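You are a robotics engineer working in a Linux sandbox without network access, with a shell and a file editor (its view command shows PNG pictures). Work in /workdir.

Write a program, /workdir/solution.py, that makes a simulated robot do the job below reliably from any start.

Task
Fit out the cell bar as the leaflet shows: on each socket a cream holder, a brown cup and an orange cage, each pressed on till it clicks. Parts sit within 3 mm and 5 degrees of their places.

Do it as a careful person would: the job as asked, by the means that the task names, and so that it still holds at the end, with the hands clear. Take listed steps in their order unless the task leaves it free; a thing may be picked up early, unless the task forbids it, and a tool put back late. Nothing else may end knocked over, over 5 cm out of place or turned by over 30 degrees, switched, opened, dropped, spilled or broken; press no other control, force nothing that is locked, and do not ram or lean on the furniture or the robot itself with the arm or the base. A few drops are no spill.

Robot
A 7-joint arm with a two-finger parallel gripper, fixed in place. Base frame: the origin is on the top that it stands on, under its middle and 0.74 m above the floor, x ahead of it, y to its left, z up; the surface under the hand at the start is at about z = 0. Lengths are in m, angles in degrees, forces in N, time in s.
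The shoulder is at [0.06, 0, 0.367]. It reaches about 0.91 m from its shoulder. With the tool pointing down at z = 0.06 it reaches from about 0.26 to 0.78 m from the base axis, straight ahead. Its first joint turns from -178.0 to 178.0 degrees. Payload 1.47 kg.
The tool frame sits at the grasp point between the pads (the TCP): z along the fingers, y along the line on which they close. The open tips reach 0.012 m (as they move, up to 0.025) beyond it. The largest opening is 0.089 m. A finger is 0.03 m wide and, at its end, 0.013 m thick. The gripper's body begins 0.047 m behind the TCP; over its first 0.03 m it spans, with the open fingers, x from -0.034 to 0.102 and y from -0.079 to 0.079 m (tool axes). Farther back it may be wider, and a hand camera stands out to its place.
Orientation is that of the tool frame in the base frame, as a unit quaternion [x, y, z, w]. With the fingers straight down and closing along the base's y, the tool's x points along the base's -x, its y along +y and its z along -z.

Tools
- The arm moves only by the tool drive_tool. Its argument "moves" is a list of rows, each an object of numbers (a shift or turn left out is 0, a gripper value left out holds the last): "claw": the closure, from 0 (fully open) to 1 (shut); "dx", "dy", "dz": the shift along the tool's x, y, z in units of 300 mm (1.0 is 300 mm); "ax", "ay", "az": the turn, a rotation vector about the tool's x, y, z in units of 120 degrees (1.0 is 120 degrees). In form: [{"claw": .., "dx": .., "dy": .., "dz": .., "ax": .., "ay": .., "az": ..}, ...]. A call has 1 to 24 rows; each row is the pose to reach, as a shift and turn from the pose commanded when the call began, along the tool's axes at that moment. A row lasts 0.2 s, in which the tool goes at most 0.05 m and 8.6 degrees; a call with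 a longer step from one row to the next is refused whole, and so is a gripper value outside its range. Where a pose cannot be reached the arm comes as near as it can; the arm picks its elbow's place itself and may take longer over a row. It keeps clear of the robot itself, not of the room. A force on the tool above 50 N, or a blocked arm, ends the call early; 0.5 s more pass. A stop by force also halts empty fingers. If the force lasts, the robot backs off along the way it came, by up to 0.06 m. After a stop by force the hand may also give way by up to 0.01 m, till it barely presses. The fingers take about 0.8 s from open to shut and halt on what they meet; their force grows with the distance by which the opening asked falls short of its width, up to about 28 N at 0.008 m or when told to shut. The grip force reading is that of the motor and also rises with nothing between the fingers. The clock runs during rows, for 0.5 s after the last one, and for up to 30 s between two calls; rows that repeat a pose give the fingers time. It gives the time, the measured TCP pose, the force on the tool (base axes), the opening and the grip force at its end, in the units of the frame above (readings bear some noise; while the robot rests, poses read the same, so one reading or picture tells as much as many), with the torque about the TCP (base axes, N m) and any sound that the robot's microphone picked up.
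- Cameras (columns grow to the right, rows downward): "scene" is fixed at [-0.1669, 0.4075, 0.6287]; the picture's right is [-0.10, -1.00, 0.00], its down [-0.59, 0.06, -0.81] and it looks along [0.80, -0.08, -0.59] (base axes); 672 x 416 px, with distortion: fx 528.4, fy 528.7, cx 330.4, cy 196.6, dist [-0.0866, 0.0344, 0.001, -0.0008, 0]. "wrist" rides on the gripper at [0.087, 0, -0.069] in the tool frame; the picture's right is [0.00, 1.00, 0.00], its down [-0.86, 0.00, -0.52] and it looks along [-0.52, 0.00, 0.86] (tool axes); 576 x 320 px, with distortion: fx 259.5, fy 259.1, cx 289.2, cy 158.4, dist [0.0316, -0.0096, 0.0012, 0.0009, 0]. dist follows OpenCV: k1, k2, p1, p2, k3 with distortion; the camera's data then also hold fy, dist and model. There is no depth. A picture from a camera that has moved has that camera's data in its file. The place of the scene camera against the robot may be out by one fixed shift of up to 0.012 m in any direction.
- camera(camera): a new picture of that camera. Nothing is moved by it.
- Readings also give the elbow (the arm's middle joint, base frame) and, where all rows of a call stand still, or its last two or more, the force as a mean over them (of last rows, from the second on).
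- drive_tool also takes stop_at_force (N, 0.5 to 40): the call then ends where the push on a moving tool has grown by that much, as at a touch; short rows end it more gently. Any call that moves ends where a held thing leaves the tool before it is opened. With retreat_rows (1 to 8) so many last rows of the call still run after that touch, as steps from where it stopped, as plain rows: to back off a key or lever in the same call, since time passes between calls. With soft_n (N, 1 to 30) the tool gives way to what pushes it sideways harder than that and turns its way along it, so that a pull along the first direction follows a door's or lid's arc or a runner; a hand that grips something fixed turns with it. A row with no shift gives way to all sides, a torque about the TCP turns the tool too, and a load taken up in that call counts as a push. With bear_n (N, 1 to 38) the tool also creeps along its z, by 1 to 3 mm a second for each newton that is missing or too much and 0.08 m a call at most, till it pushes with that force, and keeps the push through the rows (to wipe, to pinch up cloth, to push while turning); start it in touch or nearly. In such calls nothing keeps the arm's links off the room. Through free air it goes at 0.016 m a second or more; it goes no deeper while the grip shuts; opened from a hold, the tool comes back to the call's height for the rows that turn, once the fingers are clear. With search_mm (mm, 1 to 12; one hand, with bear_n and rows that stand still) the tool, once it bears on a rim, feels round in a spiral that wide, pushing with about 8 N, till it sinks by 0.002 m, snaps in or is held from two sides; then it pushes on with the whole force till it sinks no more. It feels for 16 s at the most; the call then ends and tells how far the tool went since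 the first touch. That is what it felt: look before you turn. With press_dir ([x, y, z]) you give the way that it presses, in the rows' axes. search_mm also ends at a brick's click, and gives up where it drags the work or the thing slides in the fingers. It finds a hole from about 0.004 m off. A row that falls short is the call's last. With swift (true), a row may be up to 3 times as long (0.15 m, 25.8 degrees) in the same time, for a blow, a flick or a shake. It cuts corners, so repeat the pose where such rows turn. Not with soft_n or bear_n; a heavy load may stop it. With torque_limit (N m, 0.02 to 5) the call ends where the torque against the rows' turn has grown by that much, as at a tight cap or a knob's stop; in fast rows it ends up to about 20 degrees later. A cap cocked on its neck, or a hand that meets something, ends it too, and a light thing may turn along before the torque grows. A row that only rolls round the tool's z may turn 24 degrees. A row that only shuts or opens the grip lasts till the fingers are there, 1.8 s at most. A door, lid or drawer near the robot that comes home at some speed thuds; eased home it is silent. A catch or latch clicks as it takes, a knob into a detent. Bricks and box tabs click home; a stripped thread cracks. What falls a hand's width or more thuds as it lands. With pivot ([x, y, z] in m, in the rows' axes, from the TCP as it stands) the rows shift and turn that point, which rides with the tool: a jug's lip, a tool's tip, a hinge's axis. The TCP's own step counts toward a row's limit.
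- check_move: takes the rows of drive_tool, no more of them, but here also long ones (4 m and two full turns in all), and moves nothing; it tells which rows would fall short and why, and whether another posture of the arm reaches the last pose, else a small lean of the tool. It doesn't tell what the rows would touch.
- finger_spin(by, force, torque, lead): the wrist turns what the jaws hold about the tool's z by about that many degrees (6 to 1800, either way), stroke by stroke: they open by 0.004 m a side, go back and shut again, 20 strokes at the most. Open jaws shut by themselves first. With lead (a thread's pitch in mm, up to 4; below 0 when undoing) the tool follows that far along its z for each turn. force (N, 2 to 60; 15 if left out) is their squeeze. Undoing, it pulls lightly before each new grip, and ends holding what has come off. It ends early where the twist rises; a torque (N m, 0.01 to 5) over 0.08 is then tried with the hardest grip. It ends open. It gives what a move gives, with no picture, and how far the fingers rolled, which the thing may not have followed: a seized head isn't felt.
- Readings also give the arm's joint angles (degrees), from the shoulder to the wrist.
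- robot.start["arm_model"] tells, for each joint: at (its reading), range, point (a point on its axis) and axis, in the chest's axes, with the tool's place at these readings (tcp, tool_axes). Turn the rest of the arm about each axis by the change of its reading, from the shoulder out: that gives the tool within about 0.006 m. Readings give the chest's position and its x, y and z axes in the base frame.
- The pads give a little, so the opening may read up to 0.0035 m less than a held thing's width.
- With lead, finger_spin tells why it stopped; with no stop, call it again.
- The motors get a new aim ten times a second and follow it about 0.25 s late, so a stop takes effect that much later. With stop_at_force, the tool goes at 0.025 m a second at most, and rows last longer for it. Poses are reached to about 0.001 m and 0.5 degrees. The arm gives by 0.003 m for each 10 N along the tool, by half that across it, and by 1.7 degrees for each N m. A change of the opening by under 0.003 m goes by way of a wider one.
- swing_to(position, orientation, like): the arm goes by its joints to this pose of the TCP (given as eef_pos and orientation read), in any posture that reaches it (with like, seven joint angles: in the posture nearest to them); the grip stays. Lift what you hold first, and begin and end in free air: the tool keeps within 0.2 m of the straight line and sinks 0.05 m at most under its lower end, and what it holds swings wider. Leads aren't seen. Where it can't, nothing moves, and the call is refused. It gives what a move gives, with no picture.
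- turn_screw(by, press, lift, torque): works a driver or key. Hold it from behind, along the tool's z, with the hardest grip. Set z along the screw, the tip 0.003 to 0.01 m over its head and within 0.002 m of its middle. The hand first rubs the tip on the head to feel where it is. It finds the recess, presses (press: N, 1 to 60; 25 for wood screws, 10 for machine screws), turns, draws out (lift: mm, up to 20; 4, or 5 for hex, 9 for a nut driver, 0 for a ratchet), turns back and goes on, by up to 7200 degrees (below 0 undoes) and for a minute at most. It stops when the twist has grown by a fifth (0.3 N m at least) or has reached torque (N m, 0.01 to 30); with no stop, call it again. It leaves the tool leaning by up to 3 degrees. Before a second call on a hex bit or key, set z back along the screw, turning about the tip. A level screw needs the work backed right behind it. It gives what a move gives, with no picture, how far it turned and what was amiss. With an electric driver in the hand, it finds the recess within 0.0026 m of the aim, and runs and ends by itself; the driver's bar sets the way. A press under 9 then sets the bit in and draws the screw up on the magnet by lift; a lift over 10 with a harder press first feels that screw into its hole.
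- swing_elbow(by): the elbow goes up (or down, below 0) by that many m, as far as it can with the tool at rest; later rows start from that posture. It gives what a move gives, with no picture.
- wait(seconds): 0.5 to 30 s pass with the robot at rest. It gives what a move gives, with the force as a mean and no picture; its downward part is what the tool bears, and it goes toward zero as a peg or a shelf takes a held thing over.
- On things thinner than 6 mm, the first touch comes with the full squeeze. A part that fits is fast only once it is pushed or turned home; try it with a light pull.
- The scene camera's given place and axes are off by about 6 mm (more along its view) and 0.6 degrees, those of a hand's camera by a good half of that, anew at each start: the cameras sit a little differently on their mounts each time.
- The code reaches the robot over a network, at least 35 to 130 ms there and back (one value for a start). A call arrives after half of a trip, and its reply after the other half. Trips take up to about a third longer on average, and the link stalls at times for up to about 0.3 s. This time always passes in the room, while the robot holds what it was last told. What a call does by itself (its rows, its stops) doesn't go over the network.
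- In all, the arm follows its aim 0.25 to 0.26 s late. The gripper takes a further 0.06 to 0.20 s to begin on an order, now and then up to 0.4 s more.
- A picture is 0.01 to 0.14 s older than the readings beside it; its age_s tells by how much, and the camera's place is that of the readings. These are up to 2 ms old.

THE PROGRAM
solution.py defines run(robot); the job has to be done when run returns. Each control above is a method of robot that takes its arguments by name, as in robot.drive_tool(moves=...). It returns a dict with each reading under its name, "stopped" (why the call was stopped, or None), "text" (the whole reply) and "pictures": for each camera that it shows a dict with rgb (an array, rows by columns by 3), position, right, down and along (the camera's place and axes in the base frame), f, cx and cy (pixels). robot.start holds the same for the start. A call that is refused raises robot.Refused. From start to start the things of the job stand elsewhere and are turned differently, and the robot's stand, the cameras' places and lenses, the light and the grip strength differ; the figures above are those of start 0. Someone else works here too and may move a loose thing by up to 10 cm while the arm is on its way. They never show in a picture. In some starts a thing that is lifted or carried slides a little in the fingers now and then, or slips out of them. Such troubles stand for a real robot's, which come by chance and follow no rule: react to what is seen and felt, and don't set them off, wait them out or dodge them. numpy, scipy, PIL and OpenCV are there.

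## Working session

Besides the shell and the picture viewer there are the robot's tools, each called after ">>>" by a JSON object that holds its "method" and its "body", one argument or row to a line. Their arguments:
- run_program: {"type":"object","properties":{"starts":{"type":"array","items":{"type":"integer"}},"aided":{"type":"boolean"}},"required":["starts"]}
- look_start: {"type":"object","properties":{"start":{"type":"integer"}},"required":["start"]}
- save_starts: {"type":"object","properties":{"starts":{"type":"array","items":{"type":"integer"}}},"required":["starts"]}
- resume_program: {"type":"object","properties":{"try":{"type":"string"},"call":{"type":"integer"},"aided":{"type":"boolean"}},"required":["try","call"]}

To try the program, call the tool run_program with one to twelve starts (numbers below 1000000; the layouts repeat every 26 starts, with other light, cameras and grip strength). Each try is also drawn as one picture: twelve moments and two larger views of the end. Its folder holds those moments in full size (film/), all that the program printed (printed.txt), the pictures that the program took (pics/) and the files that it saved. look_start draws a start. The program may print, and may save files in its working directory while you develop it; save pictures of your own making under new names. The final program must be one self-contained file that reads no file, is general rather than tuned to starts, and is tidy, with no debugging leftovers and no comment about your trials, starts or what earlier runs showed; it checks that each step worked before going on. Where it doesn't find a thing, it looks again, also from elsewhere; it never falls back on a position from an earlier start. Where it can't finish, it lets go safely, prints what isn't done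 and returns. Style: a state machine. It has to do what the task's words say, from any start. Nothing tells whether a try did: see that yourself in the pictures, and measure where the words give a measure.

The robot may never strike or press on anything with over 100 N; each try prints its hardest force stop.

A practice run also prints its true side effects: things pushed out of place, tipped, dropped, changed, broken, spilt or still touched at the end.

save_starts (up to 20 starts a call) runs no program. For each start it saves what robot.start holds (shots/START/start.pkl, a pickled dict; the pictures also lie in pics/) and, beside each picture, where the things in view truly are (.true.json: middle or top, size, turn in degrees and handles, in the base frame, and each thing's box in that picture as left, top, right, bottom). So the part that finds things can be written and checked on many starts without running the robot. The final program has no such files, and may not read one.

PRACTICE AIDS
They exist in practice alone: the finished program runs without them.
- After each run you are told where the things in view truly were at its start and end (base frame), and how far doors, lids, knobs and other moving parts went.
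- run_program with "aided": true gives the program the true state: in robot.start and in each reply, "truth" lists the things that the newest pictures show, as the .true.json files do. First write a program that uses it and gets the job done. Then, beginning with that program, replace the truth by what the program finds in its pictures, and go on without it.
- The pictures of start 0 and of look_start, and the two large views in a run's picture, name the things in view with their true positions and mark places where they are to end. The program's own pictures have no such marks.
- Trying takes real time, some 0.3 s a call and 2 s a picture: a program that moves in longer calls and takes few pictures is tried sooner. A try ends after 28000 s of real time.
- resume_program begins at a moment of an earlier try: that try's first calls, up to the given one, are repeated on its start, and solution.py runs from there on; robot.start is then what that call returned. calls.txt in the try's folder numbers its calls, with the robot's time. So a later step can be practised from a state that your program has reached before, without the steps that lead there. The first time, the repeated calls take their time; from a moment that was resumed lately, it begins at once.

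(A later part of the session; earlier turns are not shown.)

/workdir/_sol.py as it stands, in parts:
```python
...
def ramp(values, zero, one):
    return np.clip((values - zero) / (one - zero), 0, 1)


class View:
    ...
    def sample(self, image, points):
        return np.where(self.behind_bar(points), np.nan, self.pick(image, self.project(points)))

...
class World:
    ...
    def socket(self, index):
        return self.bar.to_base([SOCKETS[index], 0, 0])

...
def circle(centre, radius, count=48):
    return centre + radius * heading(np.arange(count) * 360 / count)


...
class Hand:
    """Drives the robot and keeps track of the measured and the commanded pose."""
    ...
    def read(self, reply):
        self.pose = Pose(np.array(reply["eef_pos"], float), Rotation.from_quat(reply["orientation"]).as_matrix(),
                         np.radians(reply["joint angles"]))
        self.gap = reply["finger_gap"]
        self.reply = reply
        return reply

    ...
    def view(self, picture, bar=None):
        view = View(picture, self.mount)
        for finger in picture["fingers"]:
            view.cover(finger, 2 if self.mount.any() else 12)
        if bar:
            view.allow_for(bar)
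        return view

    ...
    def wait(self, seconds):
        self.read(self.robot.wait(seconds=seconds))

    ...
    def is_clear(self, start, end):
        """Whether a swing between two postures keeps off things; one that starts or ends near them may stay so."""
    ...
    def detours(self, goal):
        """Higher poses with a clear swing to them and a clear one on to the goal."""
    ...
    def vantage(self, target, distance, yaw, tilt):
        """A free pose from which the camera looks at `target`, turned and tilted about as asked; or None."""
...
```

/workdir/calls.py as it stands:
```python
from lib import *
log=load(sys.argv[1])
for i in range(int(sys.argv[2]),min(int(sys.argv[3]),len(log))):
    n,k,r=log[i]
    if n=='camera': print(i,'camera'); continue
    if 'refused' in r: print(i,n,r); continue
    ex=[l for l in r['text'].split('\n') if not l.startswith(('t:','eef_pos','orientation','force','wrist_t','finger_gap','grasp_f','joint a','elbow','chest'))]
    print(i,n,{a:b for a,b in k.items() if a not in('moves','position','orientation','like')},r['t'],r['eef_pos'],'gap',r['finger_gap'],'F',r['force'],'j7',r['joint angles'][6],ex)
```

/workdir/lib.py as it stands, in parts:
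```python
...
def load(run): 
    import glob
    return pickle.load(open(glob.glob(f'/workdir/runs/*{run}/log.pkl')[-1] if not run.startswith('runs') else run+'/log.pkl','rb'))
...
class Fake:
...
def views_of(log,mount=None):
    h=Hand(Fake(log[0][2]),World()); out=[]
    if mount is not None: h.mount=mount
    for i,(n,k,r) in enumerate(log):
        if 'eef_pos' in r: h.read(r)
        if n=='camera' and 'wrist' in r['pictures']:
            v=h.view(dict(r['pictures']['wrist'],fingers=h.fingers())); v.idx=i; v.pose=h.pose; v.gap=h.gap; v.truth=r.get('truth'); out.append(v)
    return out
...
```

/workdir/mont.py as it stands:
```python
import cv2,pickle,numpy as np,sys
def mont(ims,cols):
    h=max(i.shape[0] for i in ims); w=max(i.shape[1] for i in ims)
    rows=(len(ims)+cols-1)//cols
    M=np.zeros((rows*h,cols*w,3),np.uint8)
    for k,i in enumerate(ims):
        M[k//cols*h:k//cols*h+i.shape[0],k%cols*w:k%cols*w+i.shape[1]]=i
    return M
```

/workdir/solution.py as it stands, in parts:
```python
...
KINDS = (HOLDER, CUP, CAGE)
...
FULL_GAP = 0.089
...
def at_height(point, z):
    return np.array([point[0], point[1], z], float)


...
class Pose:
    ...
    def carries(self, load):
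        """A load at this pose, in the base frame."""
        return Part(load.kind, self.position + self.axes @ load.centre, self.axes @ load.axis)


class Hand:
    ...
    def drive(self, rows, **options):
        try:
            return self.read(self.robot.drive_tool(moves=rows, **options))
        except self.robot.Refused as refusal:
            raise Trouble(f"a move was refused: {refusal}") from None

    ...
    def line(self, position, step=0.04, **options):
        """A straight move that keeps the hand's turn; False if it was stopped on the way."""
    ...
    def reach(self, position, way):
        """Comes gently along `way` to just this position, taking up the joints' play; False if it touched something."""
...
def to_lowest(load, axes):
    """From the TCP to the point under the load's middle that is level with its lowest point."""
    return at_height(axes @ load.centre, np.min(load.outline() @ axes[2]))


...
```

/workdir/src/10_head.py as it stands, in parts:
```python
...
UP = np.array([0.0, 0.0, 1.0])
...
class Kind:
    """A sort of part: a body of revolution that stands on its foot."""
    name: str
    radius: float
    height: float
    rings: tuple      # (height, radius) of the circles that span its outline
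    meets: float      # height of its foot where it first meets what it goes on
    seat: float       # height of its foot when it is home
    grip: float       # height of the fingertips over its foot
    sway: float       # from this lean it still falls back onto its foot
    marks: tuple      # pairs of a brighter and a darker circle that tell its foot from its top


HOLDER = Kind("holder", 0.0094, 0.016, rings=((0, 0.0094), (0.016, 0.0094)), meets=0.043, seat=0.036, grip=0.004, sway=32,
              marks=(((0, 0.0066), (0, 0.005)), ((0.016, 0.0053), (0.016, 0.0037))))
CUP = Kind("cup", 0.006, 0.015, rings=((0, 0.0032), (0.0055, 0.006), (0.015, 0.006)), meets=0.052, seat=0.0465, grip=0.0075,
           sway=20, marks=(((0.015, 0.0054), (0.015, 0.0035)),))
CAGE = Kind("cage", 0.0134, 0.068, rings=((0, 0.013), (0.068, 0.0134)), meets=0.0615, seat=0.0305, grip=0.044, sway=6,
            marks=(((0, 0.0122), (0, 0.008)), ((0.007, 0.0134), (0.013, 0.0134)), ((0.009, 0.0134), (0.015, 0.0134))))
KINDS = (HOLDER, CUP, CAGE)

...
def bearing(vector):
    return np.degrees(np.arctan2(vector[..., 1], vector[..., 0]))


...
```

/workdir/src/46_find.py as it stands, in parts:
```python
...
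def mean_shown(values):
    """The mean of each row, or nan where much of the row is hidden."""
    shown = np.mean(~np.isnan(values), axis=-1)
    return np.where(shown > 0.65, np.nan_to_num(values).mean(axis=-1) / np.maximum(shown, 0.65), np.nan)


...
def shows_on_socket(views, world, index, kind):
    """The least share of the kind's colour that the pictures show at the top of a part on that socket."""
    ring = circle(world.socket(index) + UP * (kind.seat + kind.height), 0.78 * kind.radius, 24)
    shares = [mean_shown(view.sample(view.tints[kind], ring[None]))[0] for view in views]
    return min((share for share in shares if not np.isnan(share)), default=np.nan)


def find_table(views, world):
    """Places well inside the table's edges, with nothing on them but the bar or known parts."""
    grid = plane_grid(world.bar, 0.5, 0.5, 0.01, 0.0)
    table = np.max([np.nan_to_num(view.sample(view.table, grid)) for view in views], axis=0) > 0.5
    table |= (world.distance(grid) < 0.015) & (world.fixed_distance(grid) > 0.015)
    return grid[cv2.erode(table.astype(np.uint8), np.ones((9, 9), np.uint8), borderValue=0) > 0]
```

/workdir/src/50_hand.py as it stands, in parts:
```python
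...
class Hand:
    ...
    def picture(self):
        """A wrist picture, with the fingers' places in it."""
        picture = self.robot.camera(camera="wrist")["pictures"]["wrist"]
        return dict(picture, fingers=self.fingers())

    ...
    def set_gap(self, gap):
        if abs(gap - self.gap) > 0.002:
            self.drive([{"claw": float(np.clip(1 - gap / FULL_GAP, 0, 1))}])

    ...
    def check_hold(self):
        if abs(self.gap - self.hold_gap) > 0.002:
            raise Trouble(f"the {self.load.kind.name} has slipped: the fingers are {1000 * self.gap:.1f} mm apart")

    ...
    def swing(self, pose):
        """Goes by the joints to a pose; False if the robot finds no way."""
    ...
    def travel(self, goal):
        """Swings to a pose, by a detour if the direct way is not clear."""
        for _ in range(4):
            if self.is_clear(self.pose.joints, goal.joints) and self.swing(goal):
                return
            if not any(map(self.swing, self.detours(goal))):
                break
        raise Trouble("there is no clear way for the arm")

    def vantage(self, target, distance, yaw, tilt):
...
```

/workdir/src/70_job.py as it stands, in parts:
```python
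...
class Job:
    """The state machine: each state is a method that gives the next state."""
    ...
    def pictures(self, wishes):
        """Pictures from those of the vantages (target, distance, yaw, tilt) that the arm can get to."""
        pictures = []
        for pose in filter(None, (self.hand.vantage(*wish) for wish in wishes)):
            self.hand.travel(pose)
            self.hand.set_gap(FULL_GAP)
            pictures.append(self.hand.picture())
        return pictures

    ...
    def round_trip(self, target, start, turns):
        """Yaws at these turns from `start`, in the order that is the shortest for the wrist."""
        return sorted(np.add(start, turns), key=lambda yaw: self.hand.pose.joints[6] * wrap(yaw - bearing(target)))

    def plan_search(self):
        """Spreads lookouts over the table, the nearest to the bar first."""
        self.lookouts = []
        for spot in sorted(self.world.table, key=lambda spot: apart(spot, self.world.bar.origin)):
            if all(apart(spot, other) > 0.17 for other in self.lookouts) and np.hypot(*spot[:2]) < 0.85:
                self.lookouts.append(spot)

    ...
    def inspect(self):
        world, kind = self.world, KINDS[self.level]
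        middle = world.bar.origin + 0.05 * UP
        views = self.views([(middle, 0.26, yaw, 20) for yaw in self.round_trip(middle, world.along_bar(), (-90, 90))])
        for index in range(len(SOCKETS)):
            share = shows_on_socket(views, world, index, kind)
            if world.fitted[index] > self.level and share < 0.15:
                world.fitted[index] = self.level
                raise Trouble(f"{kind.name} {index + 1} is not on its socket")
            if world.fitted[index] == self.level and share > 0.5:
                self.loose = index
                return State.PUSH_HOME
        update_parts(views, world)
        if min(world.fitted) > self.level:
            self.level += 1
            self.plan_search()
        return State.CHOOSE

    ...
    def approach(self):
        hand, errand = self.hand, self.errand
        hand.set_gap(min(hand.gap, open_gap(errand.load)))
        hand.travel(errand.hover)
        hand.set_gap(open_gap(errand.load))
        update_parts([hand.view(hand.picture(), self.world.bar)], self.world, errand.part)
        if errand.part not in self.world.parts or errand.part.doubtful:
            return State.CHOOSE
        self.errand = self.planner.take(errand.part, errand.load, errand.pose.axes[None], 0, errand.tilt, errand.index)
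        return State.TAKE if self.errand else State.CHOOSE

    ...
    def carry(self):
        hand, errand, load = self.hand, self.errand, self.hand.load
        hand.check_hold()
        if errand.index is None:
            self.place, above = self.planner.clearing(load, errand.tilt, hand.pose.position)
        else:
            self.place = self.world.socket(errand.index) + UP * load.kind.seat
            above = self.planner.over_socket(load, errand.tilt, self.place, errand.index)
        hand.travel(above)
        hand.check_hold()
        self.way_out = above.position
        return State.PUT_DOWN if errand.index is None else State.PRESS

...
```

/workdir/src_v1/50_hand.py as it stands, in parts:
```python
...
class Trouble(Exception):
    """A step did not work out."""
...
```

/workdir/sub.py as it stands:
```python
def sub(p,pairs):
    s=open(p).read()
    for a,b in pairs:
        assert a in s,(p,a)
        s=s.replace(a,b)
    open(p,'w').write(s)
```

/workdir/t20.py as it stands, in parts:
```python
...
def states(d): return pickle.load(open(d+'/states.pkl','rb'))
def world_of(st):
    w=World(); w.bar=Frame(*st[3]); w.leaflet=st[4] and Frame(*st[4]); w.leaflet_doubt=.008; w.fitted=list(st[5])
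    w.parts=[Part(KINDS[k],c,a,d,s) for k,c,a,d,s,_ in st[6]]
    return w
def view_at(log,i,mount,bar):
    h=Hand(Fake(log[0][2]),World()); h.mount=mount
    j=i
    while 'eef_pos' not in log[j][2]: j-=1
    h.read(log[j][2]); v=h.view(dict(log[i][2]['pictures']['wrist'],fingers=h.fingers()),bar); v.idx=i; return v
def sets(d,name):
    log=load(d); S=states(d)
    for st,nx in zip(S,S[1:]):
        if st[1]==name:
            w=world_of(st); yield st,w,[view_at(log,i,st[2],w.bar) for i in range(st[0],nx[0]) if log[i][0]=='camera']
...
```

```bash
cd /workdir && python - <<'E'
from sub import sub
sub('src/10_head.py',[('''    marks: tuple      # pairs''','''    warmth: tuple     # red over blue at the place of its top on a socket: without it, and with it
    marks: tuple      # pairs'''),
('''sway=32,
              marks=''','''sway=32,
              warmth=(0.45, 0.34), marks='''),
('sway=20, marks','sway=20, warmth=(0.38, 0.6), marks'),
('''grip=0.044, sway=6,
            marks=(((0, 0.0122), (0, 0.008)), ((0.007, 0.0134), (0.013, 0.0134)), ((0.009, 0.0134), (0.015, 0.0134))))''',
'''grip=0.044, sway=6,
            warmth=(0.72, 1.05),
            marks=(((0, 0.0122), (0, 0.008)), ((0.007, 0.0134), (0.013, 0.0134)), ((0.009, 0.0134), (0.015, 0.0134))))''')])
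sub('src/46_find.py',[('''    """The least share of the kind's colour that the pictures show at the top of a part on that socket."""
    ring = circle(world.socket(index) + UP * (kind.seat + kind.height), 0.78 * kind.radius, 24)
    shares = [mean_shown(view.sample(view.tints[kind], ring[None]))[0] for view in views]
    return min((share for share in shares if not np.isnan(share)), default=np.nan)
''','''    """Whether a socket carries a part of the kind; None unless the pictures agree on it."""
    top = world.socket(index) + UP * (kind.seat + kind.height)
    disc = np.vstack([circle(top, share * kind.radius, 12) for share in (0.3, 0.6, 0.85)])[None]
    signs = [ramp(mean_shown(view.sample(view.red - view.blue, disc))[0], *kind.warmth) for view in views]
    verdicts = {bool(sign > 0.5) for sign in signs if not np.isnan(sign)}
    return verdicts.pop() if len(verdicts) == 1 else None
''')])
sub('src/70_job.py',[('''            share = shows_on_socket(views, world, index, kind)
            if world.fitted[index] > self.level and share < 0.15:''','''            shows = shows_on_socket(views, world, index, kind)
            if world.fitted[index] > self.level and shows is False:'''),
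('self.level and share > 0.5:','self.level and shows:')])
E
cat > t22.py <<'E'
from t20 import *
d='runs/017_start15'; log=load(d); st=[s for s in states(d) if s[0]==362 and s[1]=='search'][0]
w=world_of(st); h=Hand(Fake(log[0][2]),w); h.mount=st[2]
j=361
while 'eef_pos' not in log[j][2]: j-=1
h.read(log[j][2]); print(h.pose.position,np.degrees(h.pose.joints).round(), w.bar, w.leaflet)
V=views_of(log[:25],st[2])[:8]; w.table=find_table(V,w)
J=Job(Fake(log[0][2])); J.world=w; J.hand=h; J.plan_search(); print(np.array(J.lookouts)[:,:2].T)
for i in range(330,362):
    if log[i][0]=='swing_to': print(i,log[i][2].get('eef_pos'),log[i][2].get('joint angles'))
for t in J.lookouts:
    for yaw in J.round_trip(t,bearing(t),(-45,45)):
        p=h.vantage(t,.28,yaw,20)
        if p: print(t[:2],round(yaw),p.position,np.degrees(p.joints).round(),h.is_clear(h.pose.joints,p.joints),next(h.detours(p),None) is not None)
        else: print(t[:2],round(yaw),None)
E
python t22.py
```

```text
[0.7077 0.136  0.1795] [ 17.  38.  -2.  92. -22.  38.  66.] Frame(origin=array([0.3904, 0.0247, 0.    ]), angle=np.float64(-0.07455707651836953)) Frame(origin=array([ 0.4058, -0.2205,  0.    ]), angle=168.0)
[[ 0.3904  0.5604  0.2204  0.3302  0.5002  0.1306  0.6702  0.1302  0.6706  0.7804]
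 [ 0.0247  0.0344  0.0149 -0.1353 -0.1255  0.165  -0.0957 -0.135   0.1643  0.0341]]
331 [0.709, 0.1313, 0.1795] [6.4, 38.2, 2.2, 92.6, 22.2, 37.6, -64.1]
334 [0.3882, 0.0225, 0.1795] [0.7, -16.1, 0.5, 165.1, 42.1, 22.4, -85.6]
336 [0.3887, 0.0261, 0.1797] [6.5, -16.1, 1.0, 165.0, -41.1, 22.6, 85.9]
338 [0.5379, 0.1059, 0.1796] [15.9, 11.4, -0.7, 133.6, -35.5, 25.9, 80.4]
340 [0.5394, 0.1018, 0.1801] [6.8, 11.2, 2.8, 134.2, 35.1, 24.6, -77.3]
342 [0.4978, -0.1076, 0.18] [-16.0, 5.6, -0.5, 141.3, 38.6, 24.7, -84.0]
344 [0.4983, -0.1033, 0.1795] [-9.6, 5.3, -1.5, 142.1, -38.7, 23.0, 80.2]
346 [0.3041, -0.1585, 0.1703] [-31.9, -17.1, -1.3, 164.2, -0.4, 33.0, 32.7]
348 [0.3336, -0.0816, 0.1695] [-16.9, -18.2, 0.4, 165.2, 0.0, 33.0, -40.9]
350 [0.2783, 0.1906, 0.1703] [38.3, -17.5, 3.2, 164.6, 1.6, 32.8, -32.0]
352 [0.316, 0.1163, 0.1699] [24.7, -19.3, -0.3, 166.1, -0.2, 33.2, 42.2]
354 [0.6481, -0.0241, 0.1797] [4.4, 26.3, -3.9, 111.9, -26.1, 31.2, 69.5]
356 [0.6482, -0.0283, 0.1797] [-8.1, 26.3, 2.3, 111.8, 27.6, 31.6, -71.2]
358 [0.7098, 0.1306, 0.1799] [6.0, 38.3, 2.5, 92.3, 21.4, 37.8, -63.5]
360 [0.7077, 0.136, 0.1795] [16.8, 38.3, -2.0, 92.2, -22.5, 38.3, 66.3]
[0.3904 0.0247] -41 [0.3878 0.0263 0.1796] [  7. -16.   1. 165. -41.  23.  86.] True True
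[0.3904 0.0247] 49 [0.3887 0.0221 0.1796] [  2. -16.  -1. 165.  41.  22. -85.] True True
[0.5604 0.0344] -41 [0.5578 0.0361 0.1796] [  8.  13.  -1. 132. -35.  26.  79.] True True
[0.5604 0.0344] 49 [0.5587 0.0319 0.1796] [  0.  13.   1. 132.  35.  26. -78.] True True
[0.2204 0.0149] -41 [ 0.2857 -0.0428  0.1571] [-14. -21.  -0. 169.   7.  42.  22.] True True
[0.2204 0.0149] 49 [0.278  0.0802 0.1571] [ 23. -20.   0. 168.  -6.  42. -20.] True True
[ 0.3302 -0.1353] -67 [ 0.3291 -0.1324  0.1796] [-22. -22.   1. 169. -39.  26.  90.] True True
[ 0.3302 -0.1353] 23 [ 0.3275 -0.1368  0.1796] [-31. -22.  -1. 170.  39.  26. -89.] True True
[ 0.5002 -0.1255] -59 [ 0.4982 -0.1231  0.1796] [-13.   6.  -0. 141. -38.  23.  80.] True True
[ 0.5002 -0.1255] 31 [ 0.4978 -0.1274  0.1796] [-19.   6.   0. 140.  38.  25. -84.] True True
[0.1306 0.165 ] 7 [0.2172 0.1747 0.1571] [ 44. -21.  -0. 168.   9.  41.  30.] True True
[0.1306 0.165 ] 97 [0.1209 0.2516 0.1571] [ 78. -14.   0. 163.  -5.  41. -14.] True True
[ 0.6702 -0.0957] -53 [ 0.668  -0.0935  0.1796] [ -5.  30.  -1. 106. -26.  33.  68.] True True
[ 0.6702 -0.0957] 37 [ 0.668  -0.0979  0.1796] [-13.  31.   1. 105.  26.  34. -70.] True True
[ 0.1302 -0.135 ] -91 None
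[ 0.1302 -0.135 ] -1 [ 0.2114 -0.1667  0.1571] [-45. -22.   0. 169.  -6.  42. -19.] True True
[0.6706 0.1643] -31 [0.6677 0.1655 0.1796] [ 20.  33.  -1. 101. -25.  36.  69.] True True
[0.6706 0.1643] 59 [0.6693 0.1615 0.1796] [ 11.  33.   1. 102.  25.  34. -67.] True True
[0.7804 0.0341] -42 [0.7779 0.0359 0.1796] [  7.  50.  -1.  72. -20.  46.  61.] True True
[0.7804 0.0341] 48 [0.7786 0.0316 0.1796] [ -2.  50.   1.  72.  20.  46. -61.] True True
```

```bash
cd /workdir && sed -i 's|^V=views_of(log\[:25\],st\[2\])\[:8\]; w.table=find_table(V,w)|w0=world_of(states(d)[2]); V=views_of(log[:25],st[2])[:8]; [v.allow_for(w0.bar) for v in V]; update_parts(V,w0); w.table=find_table(V,w0)|' t22.py && python t22.py | grep -v '^3[3-6]' | tail -14
```

```text
[ 0.5002 -0.1055] -57 [ 0.4982 -0.1032  0.1796] [-11.   5.  -0. 142. -39.  23.  80.] True True
[ 0.5002 -0.1055] 33 [ 0.4979 -0.1075  0.1796] [-17.   6.   0. 141.  39.  25. -84.] True True
[ 0.2802 -0.1052] -66 [ 0.304  -0.1587  0.1698] [-33. -17.  -0. 164.   0.  33.  33.] True True
[ 0.2802 -0.1052] 24 [ 0.3337 -0.0814  0.1698] [-17. -18.  -0. 165.   0.  33. -41.] True True
[0.2605 0.1348] -18 [0.3162 0.1167 0.1698] [ 25. -19.  -0. 166.   0.  33.  42.] True True
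[0.2605 0.1348] 72 [0.2787 0.1905 0.1698] [ 41. -17.  -0. 164.   0.  33. -31.] True True
[ 0.6503 -0.0257] -47 [ 0.6479 -0.0237  0.1796] [  2.  26.  -1. 112. -28.  31.  71.] True True
[ 0.6503 -0.0257] 43 [ 0.6484 -0.0281  0.1796] [ -7.  26.   1. 112.  28.  32. -72.] True True
[0.7105 0.1342] -34 [0.7078 0.1356 0.1796] [ 16.  38.  -1.  92. -23.  39.  67.] True True
[0.7105 0.1342] 56 [0.7092 0.1315 0.1796] [  7.  38.   1.  92.  23.  38. -65.] True True
[ 0.1301 -0.195 ] -101 None
[ 0.1301 -0.195 ] -11 [ 0.0666 -0.2052  0.1677] [-118.  -13.   -0.  165.   36.   61. -154.] False False
[ 0.7601 -0.1558] -57 [ 0.7581 -0.1535  0.1796] [ -8.  49.  -1.  74. -20.  45.  60.] True True
[ 0.7601 -0.1558] 33 [ 0.7578 -0.1579  0.1796] [-17.  49.   1.  73.  20.  46. -63.] True True
```

```bash
cd /workdir && python - <<'E'
from sub import sub
sub('src/50_hand.py',[('''        """Swings to a pose, by a detour if the direct way is not clear."""
        for _ in range(4):
            if self.is_clear(self.pose.joints, goal.joints) and self.swing(goal):
                return
            if not any(map(self.swing, self.detours(goal))):
                break
        raise Trouble("there is no clear way for the arm")
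''','''        """Swings to a pose, by a detour if the direct way is not clear; False if there is no way."""
        for _ in range(4):
            if self.is_clear(self.pose.joints, goal.joints) and self.swing(goal):
                return True
            if not any(map(self.swing, self.detours(goal))):
                break
        return False

    def go(self, goal):
        if not self.travel(goal):
            raise Trouble("there is no clear way for the arm")
''')])
sub('src/70_job.py',[('''            self.hand.travel(pose)
            self.hand.set_gap(FULL_GAP)
            pictures.append(self.hand.picture())
''','''            if self.hand.travel(pose):
                self.hand.set_gap(FULL_GAP)
                pictures.append(self.hand.picture())
'''),
('hand.travel(errand.hover)','hand.go(errand.hover)'),
('''        hand.travel(above)
        hand.check_hold()''','''        hand.go(above)
        hand.check_hold()'''),
('''        hand.travel(above)
        self.way_out''','''        hand.go(above)
        self.way_out''')])
E
cat > t23.py <<'E'
from t20 import *
for d in sorted(glob.glob('runs/017*'))+['runs/016_start11']:
    for st,w,V in sets(d,'inspect'):
        L=min(w.fitted); print(d,L,[[shows_on_socket(V,w,i,k) for i in range(5)] for k in KINDS[L-1:L+1]])
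E
python t23.py; cat src/*.py > solution.py
```

```text
runs/017_start12 1 [[True, True, True, True, True], [False, False, False, False, False]]
runs/017_start12 2 [[True, True, True, True, True], [False, False, False, False, False]]
runs/017_start14 1 [[True, True, True, True, True], [False, False, False, False, False]]
runs/017_start14 2 [[True, True, True, True, True], [False, False, False, False, False]]
runs/017_start15 1 [[True, True, True, True, True], [False, False, False, False, False]]
runs/017_start15 2 [[True, True, True, True, True], [False, False, False, False, False]]
runs/017_start17 1 [[True, True, True, True, True], [False, False, False, False, False]]
runs/017_start17 2 [[True, True, True, True, True], [False, False, False, False, False]]
runs/017_start18 1 [[True, True, True, True, True], [False, False, False, False, False]]
runs/017_start18 2 [[True, True, True, True, True], [False, False, False, False, False]]
runs/017_start6 1 [[True, True, True, True, True], [False, False, False, False, False]]
runs/017_start6 2 [[True, True, True, True, True], [False, False, False, False, False]]
runs/016_start11 1 [[True, True, True, True, True], [False, False, False, False, False]]
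runs/016_start11 2 [[True, True, True, True, True], [False, False, False, False, False]]
runs/016_start11 3 [[True, True, True, True, True]]
```

>>> {"method": "run_program", "body": {
  "starts": [12]
}}

```text
start 12: the program ran to its end; ended at 432 s after 240 calls; force stops 0; side effects: none; picture: runs/018_start12/film.png
truly, at the start (base frame, m): cup holder middle [0.219, 0.158, 0.008], turned 118.0 degrees; cell cup middle [0.593, 0.125, 0.008], turned 99.0 degrees; queen cage middle [0.374, -0.083, 0.034], turned -16.0 degrees; cup holder middle [0.384, 0.188, 0.008], turned 164.0 degrees; cell cup middle [0.31, 0.147, 0.008], turned -26.0 degrees; queen cage middle [0.438, 0.173, 0.034], turned -123.0 degrees; cup holder middle [0.328, 0.196, 0.008], turned -114.0 degrees; cell cup middle [0.683, 0.229, 0.008], turned -103.0 degrees; queen cage middle [0.721, 0.135, 0.034], turned -127.0 degrees; cup holder middle [0.478, -0.074, 0.008], turned -96.0 degrees; cell cup middle [0.546, 0.004, 0.008], turned -125.0 degrees; queen cage middle [0.202, 0.095, 0.034], turned -1.0 degrees; cup holder middle [0.537, 0.19, 0.008], turned 8.0 degrees; cell cup middle [0.498, 0.167, 0.008], turned 143.0 degrees; queen cage middle [0.326, -0.008, 0.034], turned 28.0 degrees
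truly, at the end (base frame, m): queen cage middle [0.44, 0.075, 0.065], turned 4.0 degrees; queen cage middle [0.39, 0.075, 0.065], turned -113.0 degrees; queen cage middle [0.34, 0.075, 0.065], turned -127.0 degrees; queen cage middle [0.54, 0.075, 0.065], turned -32.0 degrees; queen cage middle [0.49, 0.075, 0.065], turned 48.0 degrees; cell bar leaflet middle [0.39, -0.254, 0.133], turned 171.0 degrees
All five holders, cups and cages are on.
```

```bash
cd /workdir && cat > exp/e7.py <<'E'


# dev only: deliberate drops.  FAULTS = [(level, nth fitting errand at that level, how)]
_CAP = (1100, 2400)
def _faults(robot):
    rng = np.random.default_rng(int(np.asarray(robot.start['pictures']['wrist']['rgb'], np.int64).sum()) + _SEED)
    return {(l, int(rng.integers(0, 5))): str(rng.choice(_HOWS)) for l in _LEVELS}
def _drop(job, how):
    h = job.hand
    print('\n!! drop', how, h.load.kind.name, h.pose.carries(h.load).centre.round(3))
    h.drive([{'claw': float(1 - (h.gap + 0.006) / FULL_GAP)}]); h.drive([{'claw': 1.0}])
_carry, _press = Job.carry, Job.press
def _c(self):
    if not hasattr(self, 'faults'):
        self.faults = _faults(self.robot); print('\n!! faults', self.faults)
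    self.how = None
    if self.errand.index is not None:
        self.how = self.faults.pop((self.level, sum(c > self.level for c in self.world.fitted)), None)
    h = self.hand
    if self.how == 'lift': _drop(self, 'lift')
    if self.how == 'mid':
        h.line(0.4 * h.aim.position + 0.6 * at_height(self.world.socket(self.errand.index), h.aim.position[2] + .01)); _drop(self, 'mid')
    out = _carry(self)
    if self.how == 'above': _drop(self, 'above'); h.check_hold()
    return out
def _p(self):
    h = self.hand
    if self.how == 'low':
        h.reach(at_height(self.place, h.load.kind.meets + 0.008) - to_lowest(h.load, h.pose.axes), -UP)
        print('\n!! drop low', h.load.kind.name); h.drive([{'claw': float(1 - (h.gap + 0.006) / FULL_GAP)}]); h.line(self.way_out); h.drive([{'claw': 1.0}]); h.check_hold()
    if self.how == 'slide':
        h.load.centre = h.load.centre + np.array([0.006, 0, 0.003]); print('\n!! slide', h.load.kind.name)
    return _press(self)
Job.carry, Job.press = _c, _p
E
cat > mk.sh <<'E'
#!/bin/bash
# mk.sh SEED "levels" "hows"
(cat src/*.py; echo; echo "_SEED, _LEVELS, _HOWS = $1, $2, $3"; cat exp/e7.py exp/rec.py) > solution.py
E
chmod +x mk.sh; ./mk.sh 0 "(0,1,2)" "('lift','mid','above','low','slide')"; sed -i 's/\[:14\]/[:22]/' exp/rec.py;  ./mk.sh 0 "(0,1,2)" "('lift','mid','above','low','slide')"
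```

```text
(no output)
```

>>> {"method": "run_program", "body": {
  "starts": [14,19,22],
  "aided": true
}}

```text
start 14: the program ran to its end; ended at 423 s after 243 calls; force stops 0; side effects: cell cup4 on the floor; picture: runs/019_start14/film.png
truly, at the start (base frame, m): cup holder middle [0.687, 0.163, 0.008], turned -154.0 degrees; cell cup middle [0.583, -0.006, 0.008], turned 119.0 degrees; queen cage middle [0.593, 0.041, 0.034], turned 2.0 degrees; cup holder middle [0.309, 0.192, 0.008], turned 22.0 degrees; cell cup middle [0.417, -0.038, 0.008], turned 158.0 degrees; queen cage middle [0.223, 0.003, 0.034], turned -115.0 degrees; cup holder middle [0.468, 0.24, 0.008], turned -46.0 degrees; cell cup middle [0.277, 0.015, 0.008], turned 141.0 degrees; queen cage middle [0.52, 0.075, 0.034], turned -20.0 degrees; cup holder middle [0.478, 0.197, 0.008], turned -2.0 degrees; cell cup middle [0.375, 0.229, 0.008], turned 142.0 degrees; queen cage middle [0.393, 0.017, 0.034], turned -63.0 degrees; cup holder middle [0.583, 0.196, 0.008], turned -108.0 degrees; cell cup middle [0.538, 0.233, 0.008], turned -87.0 degrees; queen cage middle [0.447, 0.003, 0.034], turned 95.0 degrees; cell bar leaflet middle [0.442, -0.2, 0.133], turned 170.0 degrees
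truly, at the end (base frame, m): cup holder middle [0.34, 0.125, 0.044], turned -80.0 degrees; cell cup middle [0.34, 0.125, 0.054], turned 149.0 degrees; queen cage middle [0.593, 0.041, 0.034], turned 2.0 degrees; cup holder middle [0.54, 0.125, 0.044], turned 3.0 degrees; cell cup middle [0.44, 0.125, 0.054], turned 178.0 degrees; queen cage middle [0.223, 0.003, 0.034], turned -115.0 degrees; cup holder middle [0.39, 0.125, 0.044], turned -46.0 degrees; cell cup middle [0.49, 0.125, 0.054], turned 141.0 degrees; queen cage middle [0.52, 0.075, 0.034], turned -20.0 degrees; cup holder middle [0.49, 0.125, 0.044], turned -11.0 degrees; queen cage middle [0.393, 0.017, 0.034], turned -63.0 degrees; cup holder middle [0.44, 0.125, 0.044], turned -114.0 degrees; cell cup middle [0.39, 0.125, 0.054], turned -97.0 degrees; queen cage middle [0.447, 0.003, 0.034], turned 95.0 degrees; cell bar leaflet middle [0.442, -0.2, 0.133], turned 170.0 degrees
TAKE: the fingers closed to 0.0 mm, which does not fit the holder
!! faults {(0, 2): 'slide', (1, 1): 'lift', (2, 3): 'lift'}
!! slide holder
!! drop lift cup [0.376 0.229 0.092]
CARRY: the cup has slipped: the fingers are 0.2 mm apart
Not done: cage 1, cage 2, cage 3, cage 4, cup 5, cage 5
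real 291 s cpu 48 s

start 19: the program ran to its end; ended at 514 s after 299 calls; force stops 0; side effects: none; picture: runs/019_start19/film.png
truly, at the start (base frame, m): cup holder middle [0.234, 0.538, 0.008], turned 73.0 degrees; cell cup middle [0.312, 0.704, 0.008], turned -139.0 degrees; queen cage middle [0.316, 0.456, 0.034], turned 53.0 degrees; cup holder middle [0.009, 0.381, 0.008], turned -116.0 degrees; cell cup middle [-0.024, 0.54, 0.008], turned 9.0 degrees; queen cage middle [0.388, 0.541, 0.034], turned -137.0 degrees; cup holder middle [0.093, 0.296, 0.008], turned 88.0 degrees; cell cup middle [0.007, 0.551, 0.008], turned 41.0 degrees; queen cage middle [0.344, 0.731, 0.034], turned -110.0 degrees; cup holder middle [0.19, 0.448, 0.008], turned -70.0 degrees; cell cup middle [-0.015, 0.469, 0.008], turned 24.0 degrees; queen cage middle [0.368, 0.619, 0.034], turned -24.0 degrees; cup holder middle [0.138, 0.665, 0.008], turned -10.0 degrees; cell cup middle [0.145, 0.367, 0.008], turned 153.0 degrees; queen cage middle [0.065, 0.559, 0.034], turned -115.0 degrees; cell bar leaflet middle [0.43, 0.34, 0.133], turned -125.0 degrees
truly, at the end (base frame, m): queen cage middle [0.187, 0.576, 0.065], turned 74.0 degrees; queen cage middle [0.081, 0.47, 0.065], turned -108.0 degrees; queen cage middle [0.222, 0.612, 0.065], turned -119.0 degrees; queen cage middle [0.152, 0.541, 0.065], turned -4.0 degrees; queen cage middle [0.116, 0.506, 0.065], turned -95.0 degrees; cell bar leaflet middle [0.43, 0.34, 0.133], turned -125.0 degrees
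!! faults {(0, 1): 'slide', (1, 0): 'slide', (2, 3): 'low'}
!! slide holder
TAKE: the fingers closed to 0.1 mm, which does not fit the holder
!! slide cup
!! drop low cage
PRESS: the cage has slipped: the fingers are 0.1 mm apart
All five holders, cups and cages are on.
real 343 s cpu 47 s

start 22: the program ran to its end; ended at 533 s after 297 calls; force stops 0; side effects: cell cup1 on the floor; picture: runs/019_start22/film.png
truly, at the start (base frame, m): cup holder middle [0.604, 0.036, 0.008], turned -18.0 degrees; cell cup middle [0.651, 0.052, 0.008], turned -2.0 degrees; queen cage middle [0.387, -0.172, 0.034], turned -154.0 degrees; cup holder middle [0.528, -0.17, 0.008], turned 31.0 degrees; cell cup middle [0.553, -0.257, 0.008], turned 99.0 degrees; queen cage middle [0.37, 0.049, 0.034], turned 75.0 degrees; cup holder middle [0.677, -0.119, 0.008], turned -39.0 degrees; cell cup middle [0.326, -0.001, 0.008], turned -162.0 degrees; queen cage middle [0.434, 0.012, 0.034], turned 61.0 degrees; cup holder middle [0.251, -0.169, 0.008], turned -123.0 degrees; cell cup middle [0.676, -0.021, 0.008], turned -172.0 degrees; queen cage middle [0.535, 0.005, 0.034], turned 157.0 degrees; cup holder middle [0.52, 0.06, 0.008], turned -175.0 degrees; cell cup middle [0.445, 0.053, 0.008], turned -63.0 degrees; queen cage middle [0.449, -0.196, 0.034], turned -167.0 degrees
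truly, at the end (base frame, m): cup holder middle [0.39, -0.075, 0.044], turned -39.0 degrees; queen cage middle [0.387, -0.172, 0.034], turned -154.0 degrees; cup holder middle [0.44, -0.075, 0.044], turned 41.0 degrees; cell cup middle [0.34, -0.075, 0.054], turned 109.0 degrees; queen cage middle [0.37, 0.049, 0.034], turned 75.0 degrees; cup holder middle [0.34, -0.075, 0.044], turned -148.0 degrees; cell cup middle [0.49, -0.075, 0.054], turned -166.0 degrees; queen cage middle [0.434, 0.012, 0.034], turned 61.0 degrees; cup holder middle [0.54, -0.075, 0.045], turned 37.0 degrees; cell cup middle [0.39, -0.075, 0.054], turned 178.0 degrees; queen cage middle [0.535, 0.005, 0.034], turned 157.0 degrees; cup holder middle [0.49, -0.075, 0.044], turned 155.0 degrees; cell cup middle [0.44, -0.075, 0.054], turned -83.0 degrees; queen cage middle [0.449, -0.196, 0.034], turned -167.0 degrees; cell bar leaflet middle [0.516, -0.413, 0.133], turned -177.0 degrees
!! faults {(0, 3): 'above', (1, 3): 'slide', (2, 2): 'slide'}
!! drop above holder [ 0.49  -0.076  0.092]
CARRY: the holder has slipped: the fingers are 0.0 mm apart
CARRY: the cup has slipped: the fingers are 0.1 mm apart
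INSPECT: a swing was stopped: the held thing left the tool; the commanded pose is now the measured one
!! slide cup
PRESS: the cup did not click
Not done: cage 1, cage 2, cage 3, cage 4, cup 5, cage 5
real 363 s cpu 47 s
```

```bash
cd /workdir && tr '#' '\n' < runs/019_start22/dbg.txt | grep -v '^ *$' | cut -c1-170 | sed -n '28,90p' | grep -v 'choose *$'; ls runs/019_start22/film | head -20
```

```text
63 take 
68 carry 
!! drop above holder [ 0.49  -0.076  0.092]
CARRY: the holder has slipped: the fingers are 0.0 mm apart
71 recover  
73 inspect  
78 push_home  
  holder(0.251,-0.170,0.008 up) -> 4 tilt 0/0 x 0.000 cost 1.7  
84 approach  
87 take 
92 carry  
93 press miss [0.4 0.7 0.7]  
96 let_go  
98 inspect  
  cup(0.553,-0.257,0.007 up) -> 0 tilt 0/0 x 0.000 cost 0.0  
103 approach  
106 take 
111 carry  
112 press miss [ 0.2  0.6 -0.2]  
115 let_go  
  cup(0.650,0.050,0.007 up) -> 1 tilt 0/0 x 0.000 cost 0.0  
117 approach  
119 take 
124 carry CARRY: the cup has slipped: the fingers are 0.1 mm apart
124 recover  
125 inspect INSPECT: a swing was stopped: the held thing left the tool; the commanded pose is now the measured one
126 recover  
127 search  
132 search  
136 search  
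140 search  
144 search  
148 search  
152 search  
156 search  
160 search  
164 search  
168 search  
  cup(0.675,-0.022,0.007 up) -> 1 tilt 0/0 x 0.000 cost 0.0  
173 approach  
176 take 
181 carry  
182 press miss [ 1.2 -0.1 -0.1]  
186 let_go  
  cup(0.445,0.051,0.007 up) -> 2 tilt 0/0 x 0.000 cost 0.5  
188 approach  
00_0s.png
01_26s.png
02_63s.png
03_82s.png
04_111s.png
05_142s.png
06_180s.png
07_227s.png
08_286s.png
09_339s.png
10_434s.png
11_533s.png
```

```bash
cd /workdir && python calls.py 019_start22 116 130 | cut -c1-330; python - <<'E'
from lib import *
log=load('019_start22')
for i in range(118,130):
    n,k,r=log[i]; print(i,n,r.get('grasp_force'),r.get('heard'),[ (t['name'],np.round(t['centre'],3)) for t in r.get('truth',[]) if t['name']=='cell cup'] if isinstance(r.get('truth'),list) else r.get('truth') and type(r['truth']), list(r.get('pictures',{})))
print(log[123][2]['text']); print(log[123][1]); print(log[122][1])
E
sed -n 120,130p runs/019_start22/calls.txt | cut -c1-200
```

```text
116 drive_tool {} 219.7 [0.3409, -0.0754, 0.1153] gap 0.0248 F [0.2, -0.1, 0.0] j7 -126.3 ["joints allow a turn about the tool's z of: [310.0, -50.0]"]
117 swing_to {} 222.7 [0.6506, 0.0506, 0.1154] gap 0.0248 F [0.3, 0.1, 0.1] j7 -124.1 []
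118 camera
119 drive_tool {'stop_at_force': 6} 227.1 [0.6511, 0.0499, 0.0347] gap 0.0248 F [0.2, -0.4, -0.6] j7 -124.5 ["joints allow a turn about the tool's z of: [330.0, -80.0]"]
120 drive_tool {} 228.0 [0.6504, 0.0512, 0.0329] gap 0.0248 F [0.0, -0.2, 0.5] j7 -124.3 ["joints allow a turn about the tool's z of: [330.0, -80.0]"]
121 drive_tool {} 229.0 [0.6498, 0.0521, 0.0315] gap 0.0248 F [-0.6, 0.1, 0.3] j7 -124.2 ["joints allow a turn about the tool's z of: [330.0, -80.0]"]
122 drive_tool {} 230.2 [0.6502, 0.0519, 0.0316] gap 0.0122 F [-0.2, -0.3, 0.2] j7 -124.2 ['mean force: [0.05, -0.03, -0.03]', "joints allow a turn about the tool's z of: [330.0, -80.0]"]
123 drive_tool {} 231.9 [0.65, 0.0504, 0.1162] gap 0.0001 F [-0.1, 0.0, -0.8] j7 -124.0 ["joints allow a turn about the tool's z of: [330.0, -80.0]"]
124 wait {'seconds': 2} 234.6 [0.65, 0.0505, 0.116] gap 0.0001 F [-0.3, -0.6, -0.9] j7 -124.0 ['mean force: [0.12, -0.13, 0.11]', 'heard: thud']
125 swing_to {} 235.4 [0.65, 0.05, 0.1158] gap 0.0001 F [0.4, 0.7, -0.1] j7 -124.0 ['stopped: the held thing left the tool; the commanded pose is now the measured one']
126 wait {'seconds': 2} 237.9 [0.65, 0.0505, 0.116] gap 0.0001 F [-0.1, 0.0, -0.4] j7 -124.0 ['mean force: [-0.19, -0.01, 0.01]']
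127 swing_to {} 239.9 [0.4365, -0.0796, 0.1798] gap 0.0001 F [0.5, 0.3, 1.3] j7 -87.0 []
128 drive_tool {} 241.5 [0.4369, -0.0796, 0.1794] gap 0.0889 F [-0.3, 0.3, 0.2] j7 -86.9 ['mean force: [-0.14, 0.1, -0.11]', "joints allow a turn about the tool's z of: [260.0, -90.0]"]
129 camera
118 camera None None [('cell cup', array([0.651, 0.052, 0.008])), ('cell cup', array([ 0.34 , -0.075,  0.054])), ('cell cup', array([ 0.326, -0.001,  0.008])), ('cell cup', array([ 0.676, -0.021,  0.008])), ('cell cup', array([0.445, 0.053, 0.008]))] ['wrist']
119 drive_tool 0.1 None [('cell cup', array([0.651, 0.052, 0.008])), ('cell cup', array([ 0.34 , -0.075,  0.054])), ('cell cup', array([ 0.326, -0.001,  0.008])), ('cell cup', array([ 0.676, -0.021,  0.008])), ('cell cup', array([0.445, 0.053, 0.008]))] []
120 drive_tool 0.1 None [('cell cup', array([0.651, 0.052, 0.008])), ('cell cup', array([ 0.34 , -0.075,  0.054])), ('cell cup', array([ 0.326, -0.001,  0.008])), ('cell cup', array([ 0.676, -0.021,  0.008])), ('cell cup', array([0.445, 0.053, 0.008]))] []
121 drive_tool 0.0 None [('cell cup', array([0.651, 0.052, 0.008])), ('cell cup', array([ 0.34 , -0.075,  0.054])), ('cell cup', array([ 0.326, -0.001,  0.008])), ('cell cup', array([ 0.676, -0.021,  0.008])), ('cell cup', array([0.445, 0.053, 0.008]))] []
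122 drive_tool 22.9 None [('cell cup', array([0.65 , 0.052, 0.008])), ('cell cup', array([ 0.34 , -0.075,  0.054])), ('cell cup', array([ 0.326, -0.001,  0.008])), ('cell cup', array([ 0.676, -0.021,  0.008])), ('cell cup', array([0.445, 0.053, 0.008]))] []
123 drive_tool 18.8 None [('cell cup', array([ 0.746,  0.207, -0.343])), ('cell cup', array([ 0.34 , -0.075,  0.054])), ('cell cup', array([ 0.326, -0.001,  0.008])), ('cell cup', array([ 0.676, -0.021,  0.008])), ('cell cup', array([0.445, 0.053, 0.008]))] []
124 wait 18.8 thud [('cell cup', array([ 0.696,  0.222, -0.734])), ('cell cup', array([ 0.34 , -0.075,  0.054])), ('cell cup', array([ 0.326, -0.001,  0.008])), ('cell cup', array([ 0.676, -0.021,  0.008])), ('cell cup', array([0.445, 0.053, 0.008]))] []
125 swing_to 18.3 None [('cell cup', array([ 0.696,  0.222, -0.734])), ('cell cup', array([ 0.34 , -0.075,  0.054])), ('cell cup', array([ 0.326, -0.001,  0.008])), ('cell cup', array([ 0.676, -0.021,  0.008])), ('cell cup', array([0.445, 0.053, 0.008]))] []
126 wait 18.8 None [('cell cup', array([ 0.696,  0.222, -0.734])), ('cell cup', array([ 0.34 , -0.075,  0.054])), ('cell cup', array([ 0.326, -0.001,  0.008])), ('cell cup', array([ 0.676, -0.021,  0.008])), ('cell cup', array([0.445, 0.053, 0.008]))] []
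127 swing_to 18.8 None [('cell cup', array([ 0.696,  0.222, -0.734])), ('cell cup', array([ 0.34 , -0.075,  0.054])), ('cell cup', array([ 0.326, -0.001,  0.008])), ('cell cup', array([ 0.676, -0.021,  0.008])), ('cell cup', array([0.445, 0.053, 0.008]))] []
128 drive_tool 0.1 None [('cell cup', array([ 0.696,  0.222, -0.734])), ('cell cup', array([ 0.34 , -0.075,  0.054])), ('cell cup', array([ 0.326, -0.001,  0.008])), ('cell cup', array([ 0.676, -0.021,  0.008])), ('cell cup', array([0.445, 0.053, 0.008]))] []
129 camera None None [('cell cup', array([ 0.696,  0.222, -0.734])), ('cell cup', array([ 0.34 , -0.075,  0.054])), ('cell cup', array([ 0.326, -0.001,  0.008])), ('cell cup', array([ 0.676, -0.021,  0.008])), ('cell cup', array([0.445, 0.053, 0.008]))] ['wrist']
t: 231.9
eef_pos: [0.65, 0.0504, 0.1162]
orientation: [0.423, 0.906, 0.001, 0.0]
force: [-0.1, 0.0, -0.8]
wrist_torque: [-0.01, -0.01, 0.01]
finger_gap: 0.0001
grasp_force: 18.8
joint angles: [3.5, 39.2, 1.6, 97.9, -1.5, 42.8, -124.0]
elbow: [0.2846, 0.0133, 0.5595]
joints allow a turn about the tool's z of: [330.0, -80.0]
chest position: [0.0001, -0.0001, 0.367]
chest axes: [[1.0, 0.0, 0.0], [0.0, 1.0, 0.0], [0.0, 0.0, 1.0]]
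{'moves': [{'dx': -0.0010409182909718814, 'dy': -0.0003338312490234198, 'dz': -0.055497091591365504}, {'dx': -0.002081836581943763, 'dy': -0.0006676624980468396, 'dz': -0.11099418318273101}, {'dx': -0.0031227548729156436, 'dy': -0.0010014937470702594, 'dz': -0.16649127477409648}, {'dx': -0.004163673163887526, 'dy': -0.0013353249960936793, 'dz': -0.22198836636546201}, {'dx': -0.005204591454859406, 'dy': -0.0016691562451170991, 'dz': -0.2774854579568275}, {'dx': -0.005204591454859406, 'dy': -0.0016691562451170991, 'dz': -0.2774854579568275}]}
{'moves': [{'claw': 1.0}]}
120 228.0 s drive_tool
121 229.0 s drive_tool
122 230.2 s drive_tool
123 231.9 s drive_tool
124 234.6 s wait
125 235.4 s swing_to
126 237.9 s wait
127 239.9 s swing_to
128 241.5 s drive_tool
129 241.5 s camera
130 245.7 s swing_to
```

```bash
cd /workdir
cat > solution.py <<'E'
import numpy as np
def cup(r):
    T=[t for t in r['truth'] if t['name']=='cell cup']
    return np.round(T[0]['centre'],4)
def run(robot):
    r=robot.drive_tool(moves=[{'claw':1.0}]); print(r['t'],r['finger_gap'],r['grasp_force'],cup(r))
    for k in range(9):
        r=robot.drive_tool(moves=[{'dz':-0.01/0.3}]); print(r['t'],r['eef_pos'],r['finger_gap'],r['grasp_force'],cup(r),r['stopped'],r.get('heard'))
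        if r['finger_gap']<.005: break
    for k in range(3):
        r=robot.wait(seconds=.5); print(r['t'],cup(r))
E
python calls.py 011_start6 40 75 | cut -c1-200 | grep -n 'gap 0.005' | head -3; tr '#' '\n' < runs/017_start6/dbg.txt | grep miss
```

```text
31:70 swing_to {} 144.0 [0.4899, 0.2259, 0.1119] gap 0.0051 F [0.2, 0.7, 0.4] j7 18.0 []
35:74 drive_tool {} 146.2 [0.4912, 0.2251, 0.1397] gap 0.0051 F [-0.5, 0.3, 0.8] j7 17.8 ["joints allow a turn about the tool's z of: [200.0, -230.0]"]
28 press miss [-0.1  0.   0.4]  
42 press miss [-0.1 -0.1  0.2]  
56 press miss [-0.   0.1 -0.6]  
70 press miss [ 0.8 -0.   0. ]  
83 press miss [-0.  -0.2 -3.9]  
102 press miss [-0.7  0.4  0.1]  
116 press miss [-0.3  0.2  0. ]  
130 press miss [-0.2  0.3  0. ]  
143 press miss [-0.6  0.5 -0. ]  
156 press miss [0.1 0.1 0. ]  
```

>>> {"method": "resume_program", "body": {
  "try": "019_start22",
  "call": 121,
  "aided": true
}}

```text
start 22: the program ran to its end; ended at 237 s after 10 calls; force stops 0; side effects: none; picture: runs/020_start22/film.png
truly, at the start (base frame, m): cup holder middle [0.604, 0.036, 0.008], turned -18.0 degrees; cell cup middle [0.651, 0.052, 0.008], turned -2.0 degrees; queen cage middle [0.387, -0.172, 0.034], turned -154.0 degrees; cup holder middle [0.528, -0.17, 0.008], turned 31.0 degrees; cell cup middle [0.553, -0.257, 0.008], turned 99.0 degrees; queen cage middle [0.37, 0.049, 0.034], turned 75.0 degrees; cup holder middle [0.677, -0.119, 0.008], turned -39.0 degrees; cell cup middle [0.326, -0.001, 0.008], turned -162.0 degrees; queen cage middle [0.434, 0.012, 0.034], turned 61.0 degrees; cup holder middle [0.251, -0.169, 0.008], turned -123.0 degrees; cell cup middle [0.676, -0.021, 0.008], turned -172.0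 degrees; queen cage middle [0.535, 0.005, 0.034], turned 157.0 degrees; cup holder middle [0.52, 0.06, 0.008], turned -175.0 degrees; cell cup middle [0.445, 0.053, 0.008], turned -63.0 degrees; queen cage middle [0.449, -0.196, 0.034], turned -167.0 degrees
truly, at the end (base frame, m): cell cup middle [0.676, 0.029, 0.008], turned 83.0 degrees; queen cage middle [0.37, 0.049, 0.034], turned 75.0 degrees; cell cup middle [0.326, -0.001, 0.008], turned -162.0 degrees; queen cage middle [0.434, 0.012, 0.034], turned 61.0 degrees; cup holder middle [0.54, -0.075, 0.045], turned 37.0 degrees; cell cup middle [0.676, -0.021, 0.008], turned -172.0 degrees; queen cage middle [0.535, 0.005, 0.034], turned 157.0 degrees; cell cup middle [0.445, 0.053, 0.008], turned -63.0 degrees
228.4 0.012 23.0 [0.651 0.052 0.008]
229.5 [0.6506, 0.0528, 0.0425] 0.012 22.8 [0.651 0.053 0.019] None None
230.3 [0.6504, 0.0521, 0.0511] 0.012 23.1 [0.65  0.052 0.027] None None
231.1 [0.6512, 0.0529, 0.0625] 0.012 22.9 [0.652 0.053 0.038] None None
231.8 [0.6508, 0.0532, 0.0725] 0.012 22.9 [0.651 0.053 0.048] None None
232.6 [0.6504, 0.053, 0.0822] 0.0112 0.1 [0.67  0.034 0.015] None None
233.8 [0.6492, 0.0529, 0.092] 0.0001 18.9 [0.676 0.029 0.008] stopped in row 1: the held thing left the tool; the commanded pose is now the measured one None
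234.9 [0.676 0.029 0.008]
235.9 [0.676 0.029 0.008]
237.0 [0.676 0.029 0.008]
```

```bash
cd /workdir && cat > exp/e8.py <<'E'
import numpy as np
def cup(r):
    T=[t for t in r['truth'] if t['name']=='cell cup']
    return np.round(T[0]['centre'],4)
def run(robot):
    r=robot.drive_tool(moves=[{'claw':CLAW}]); print(r['t'],r['finger_gap'],r['grasp_force'],cup(r))
    for part in LIFTS:
        n=int(round(part/STEP))
        r=robot.drive_tool(moves=[{'dz':-STEP*k/0.3} for k in range(1,n+1)]); print(r['t'],r['eef_pos'],r['finger_gap'],r['grasp_force'],cup(r),r['stopped'],r.get('heard'))
        if r['stopped']: break
    for k in range(3):
        r=robot.wait(seconds=.5); print(r['t'],r['finger_gap'],cup(r))
E
(echo "CLAW,STEP,LIFTS=1-0.008/0.089,0.017,(0.085,)"; cat exp/e8.py) > solution.py
```

```text
(no output)
```

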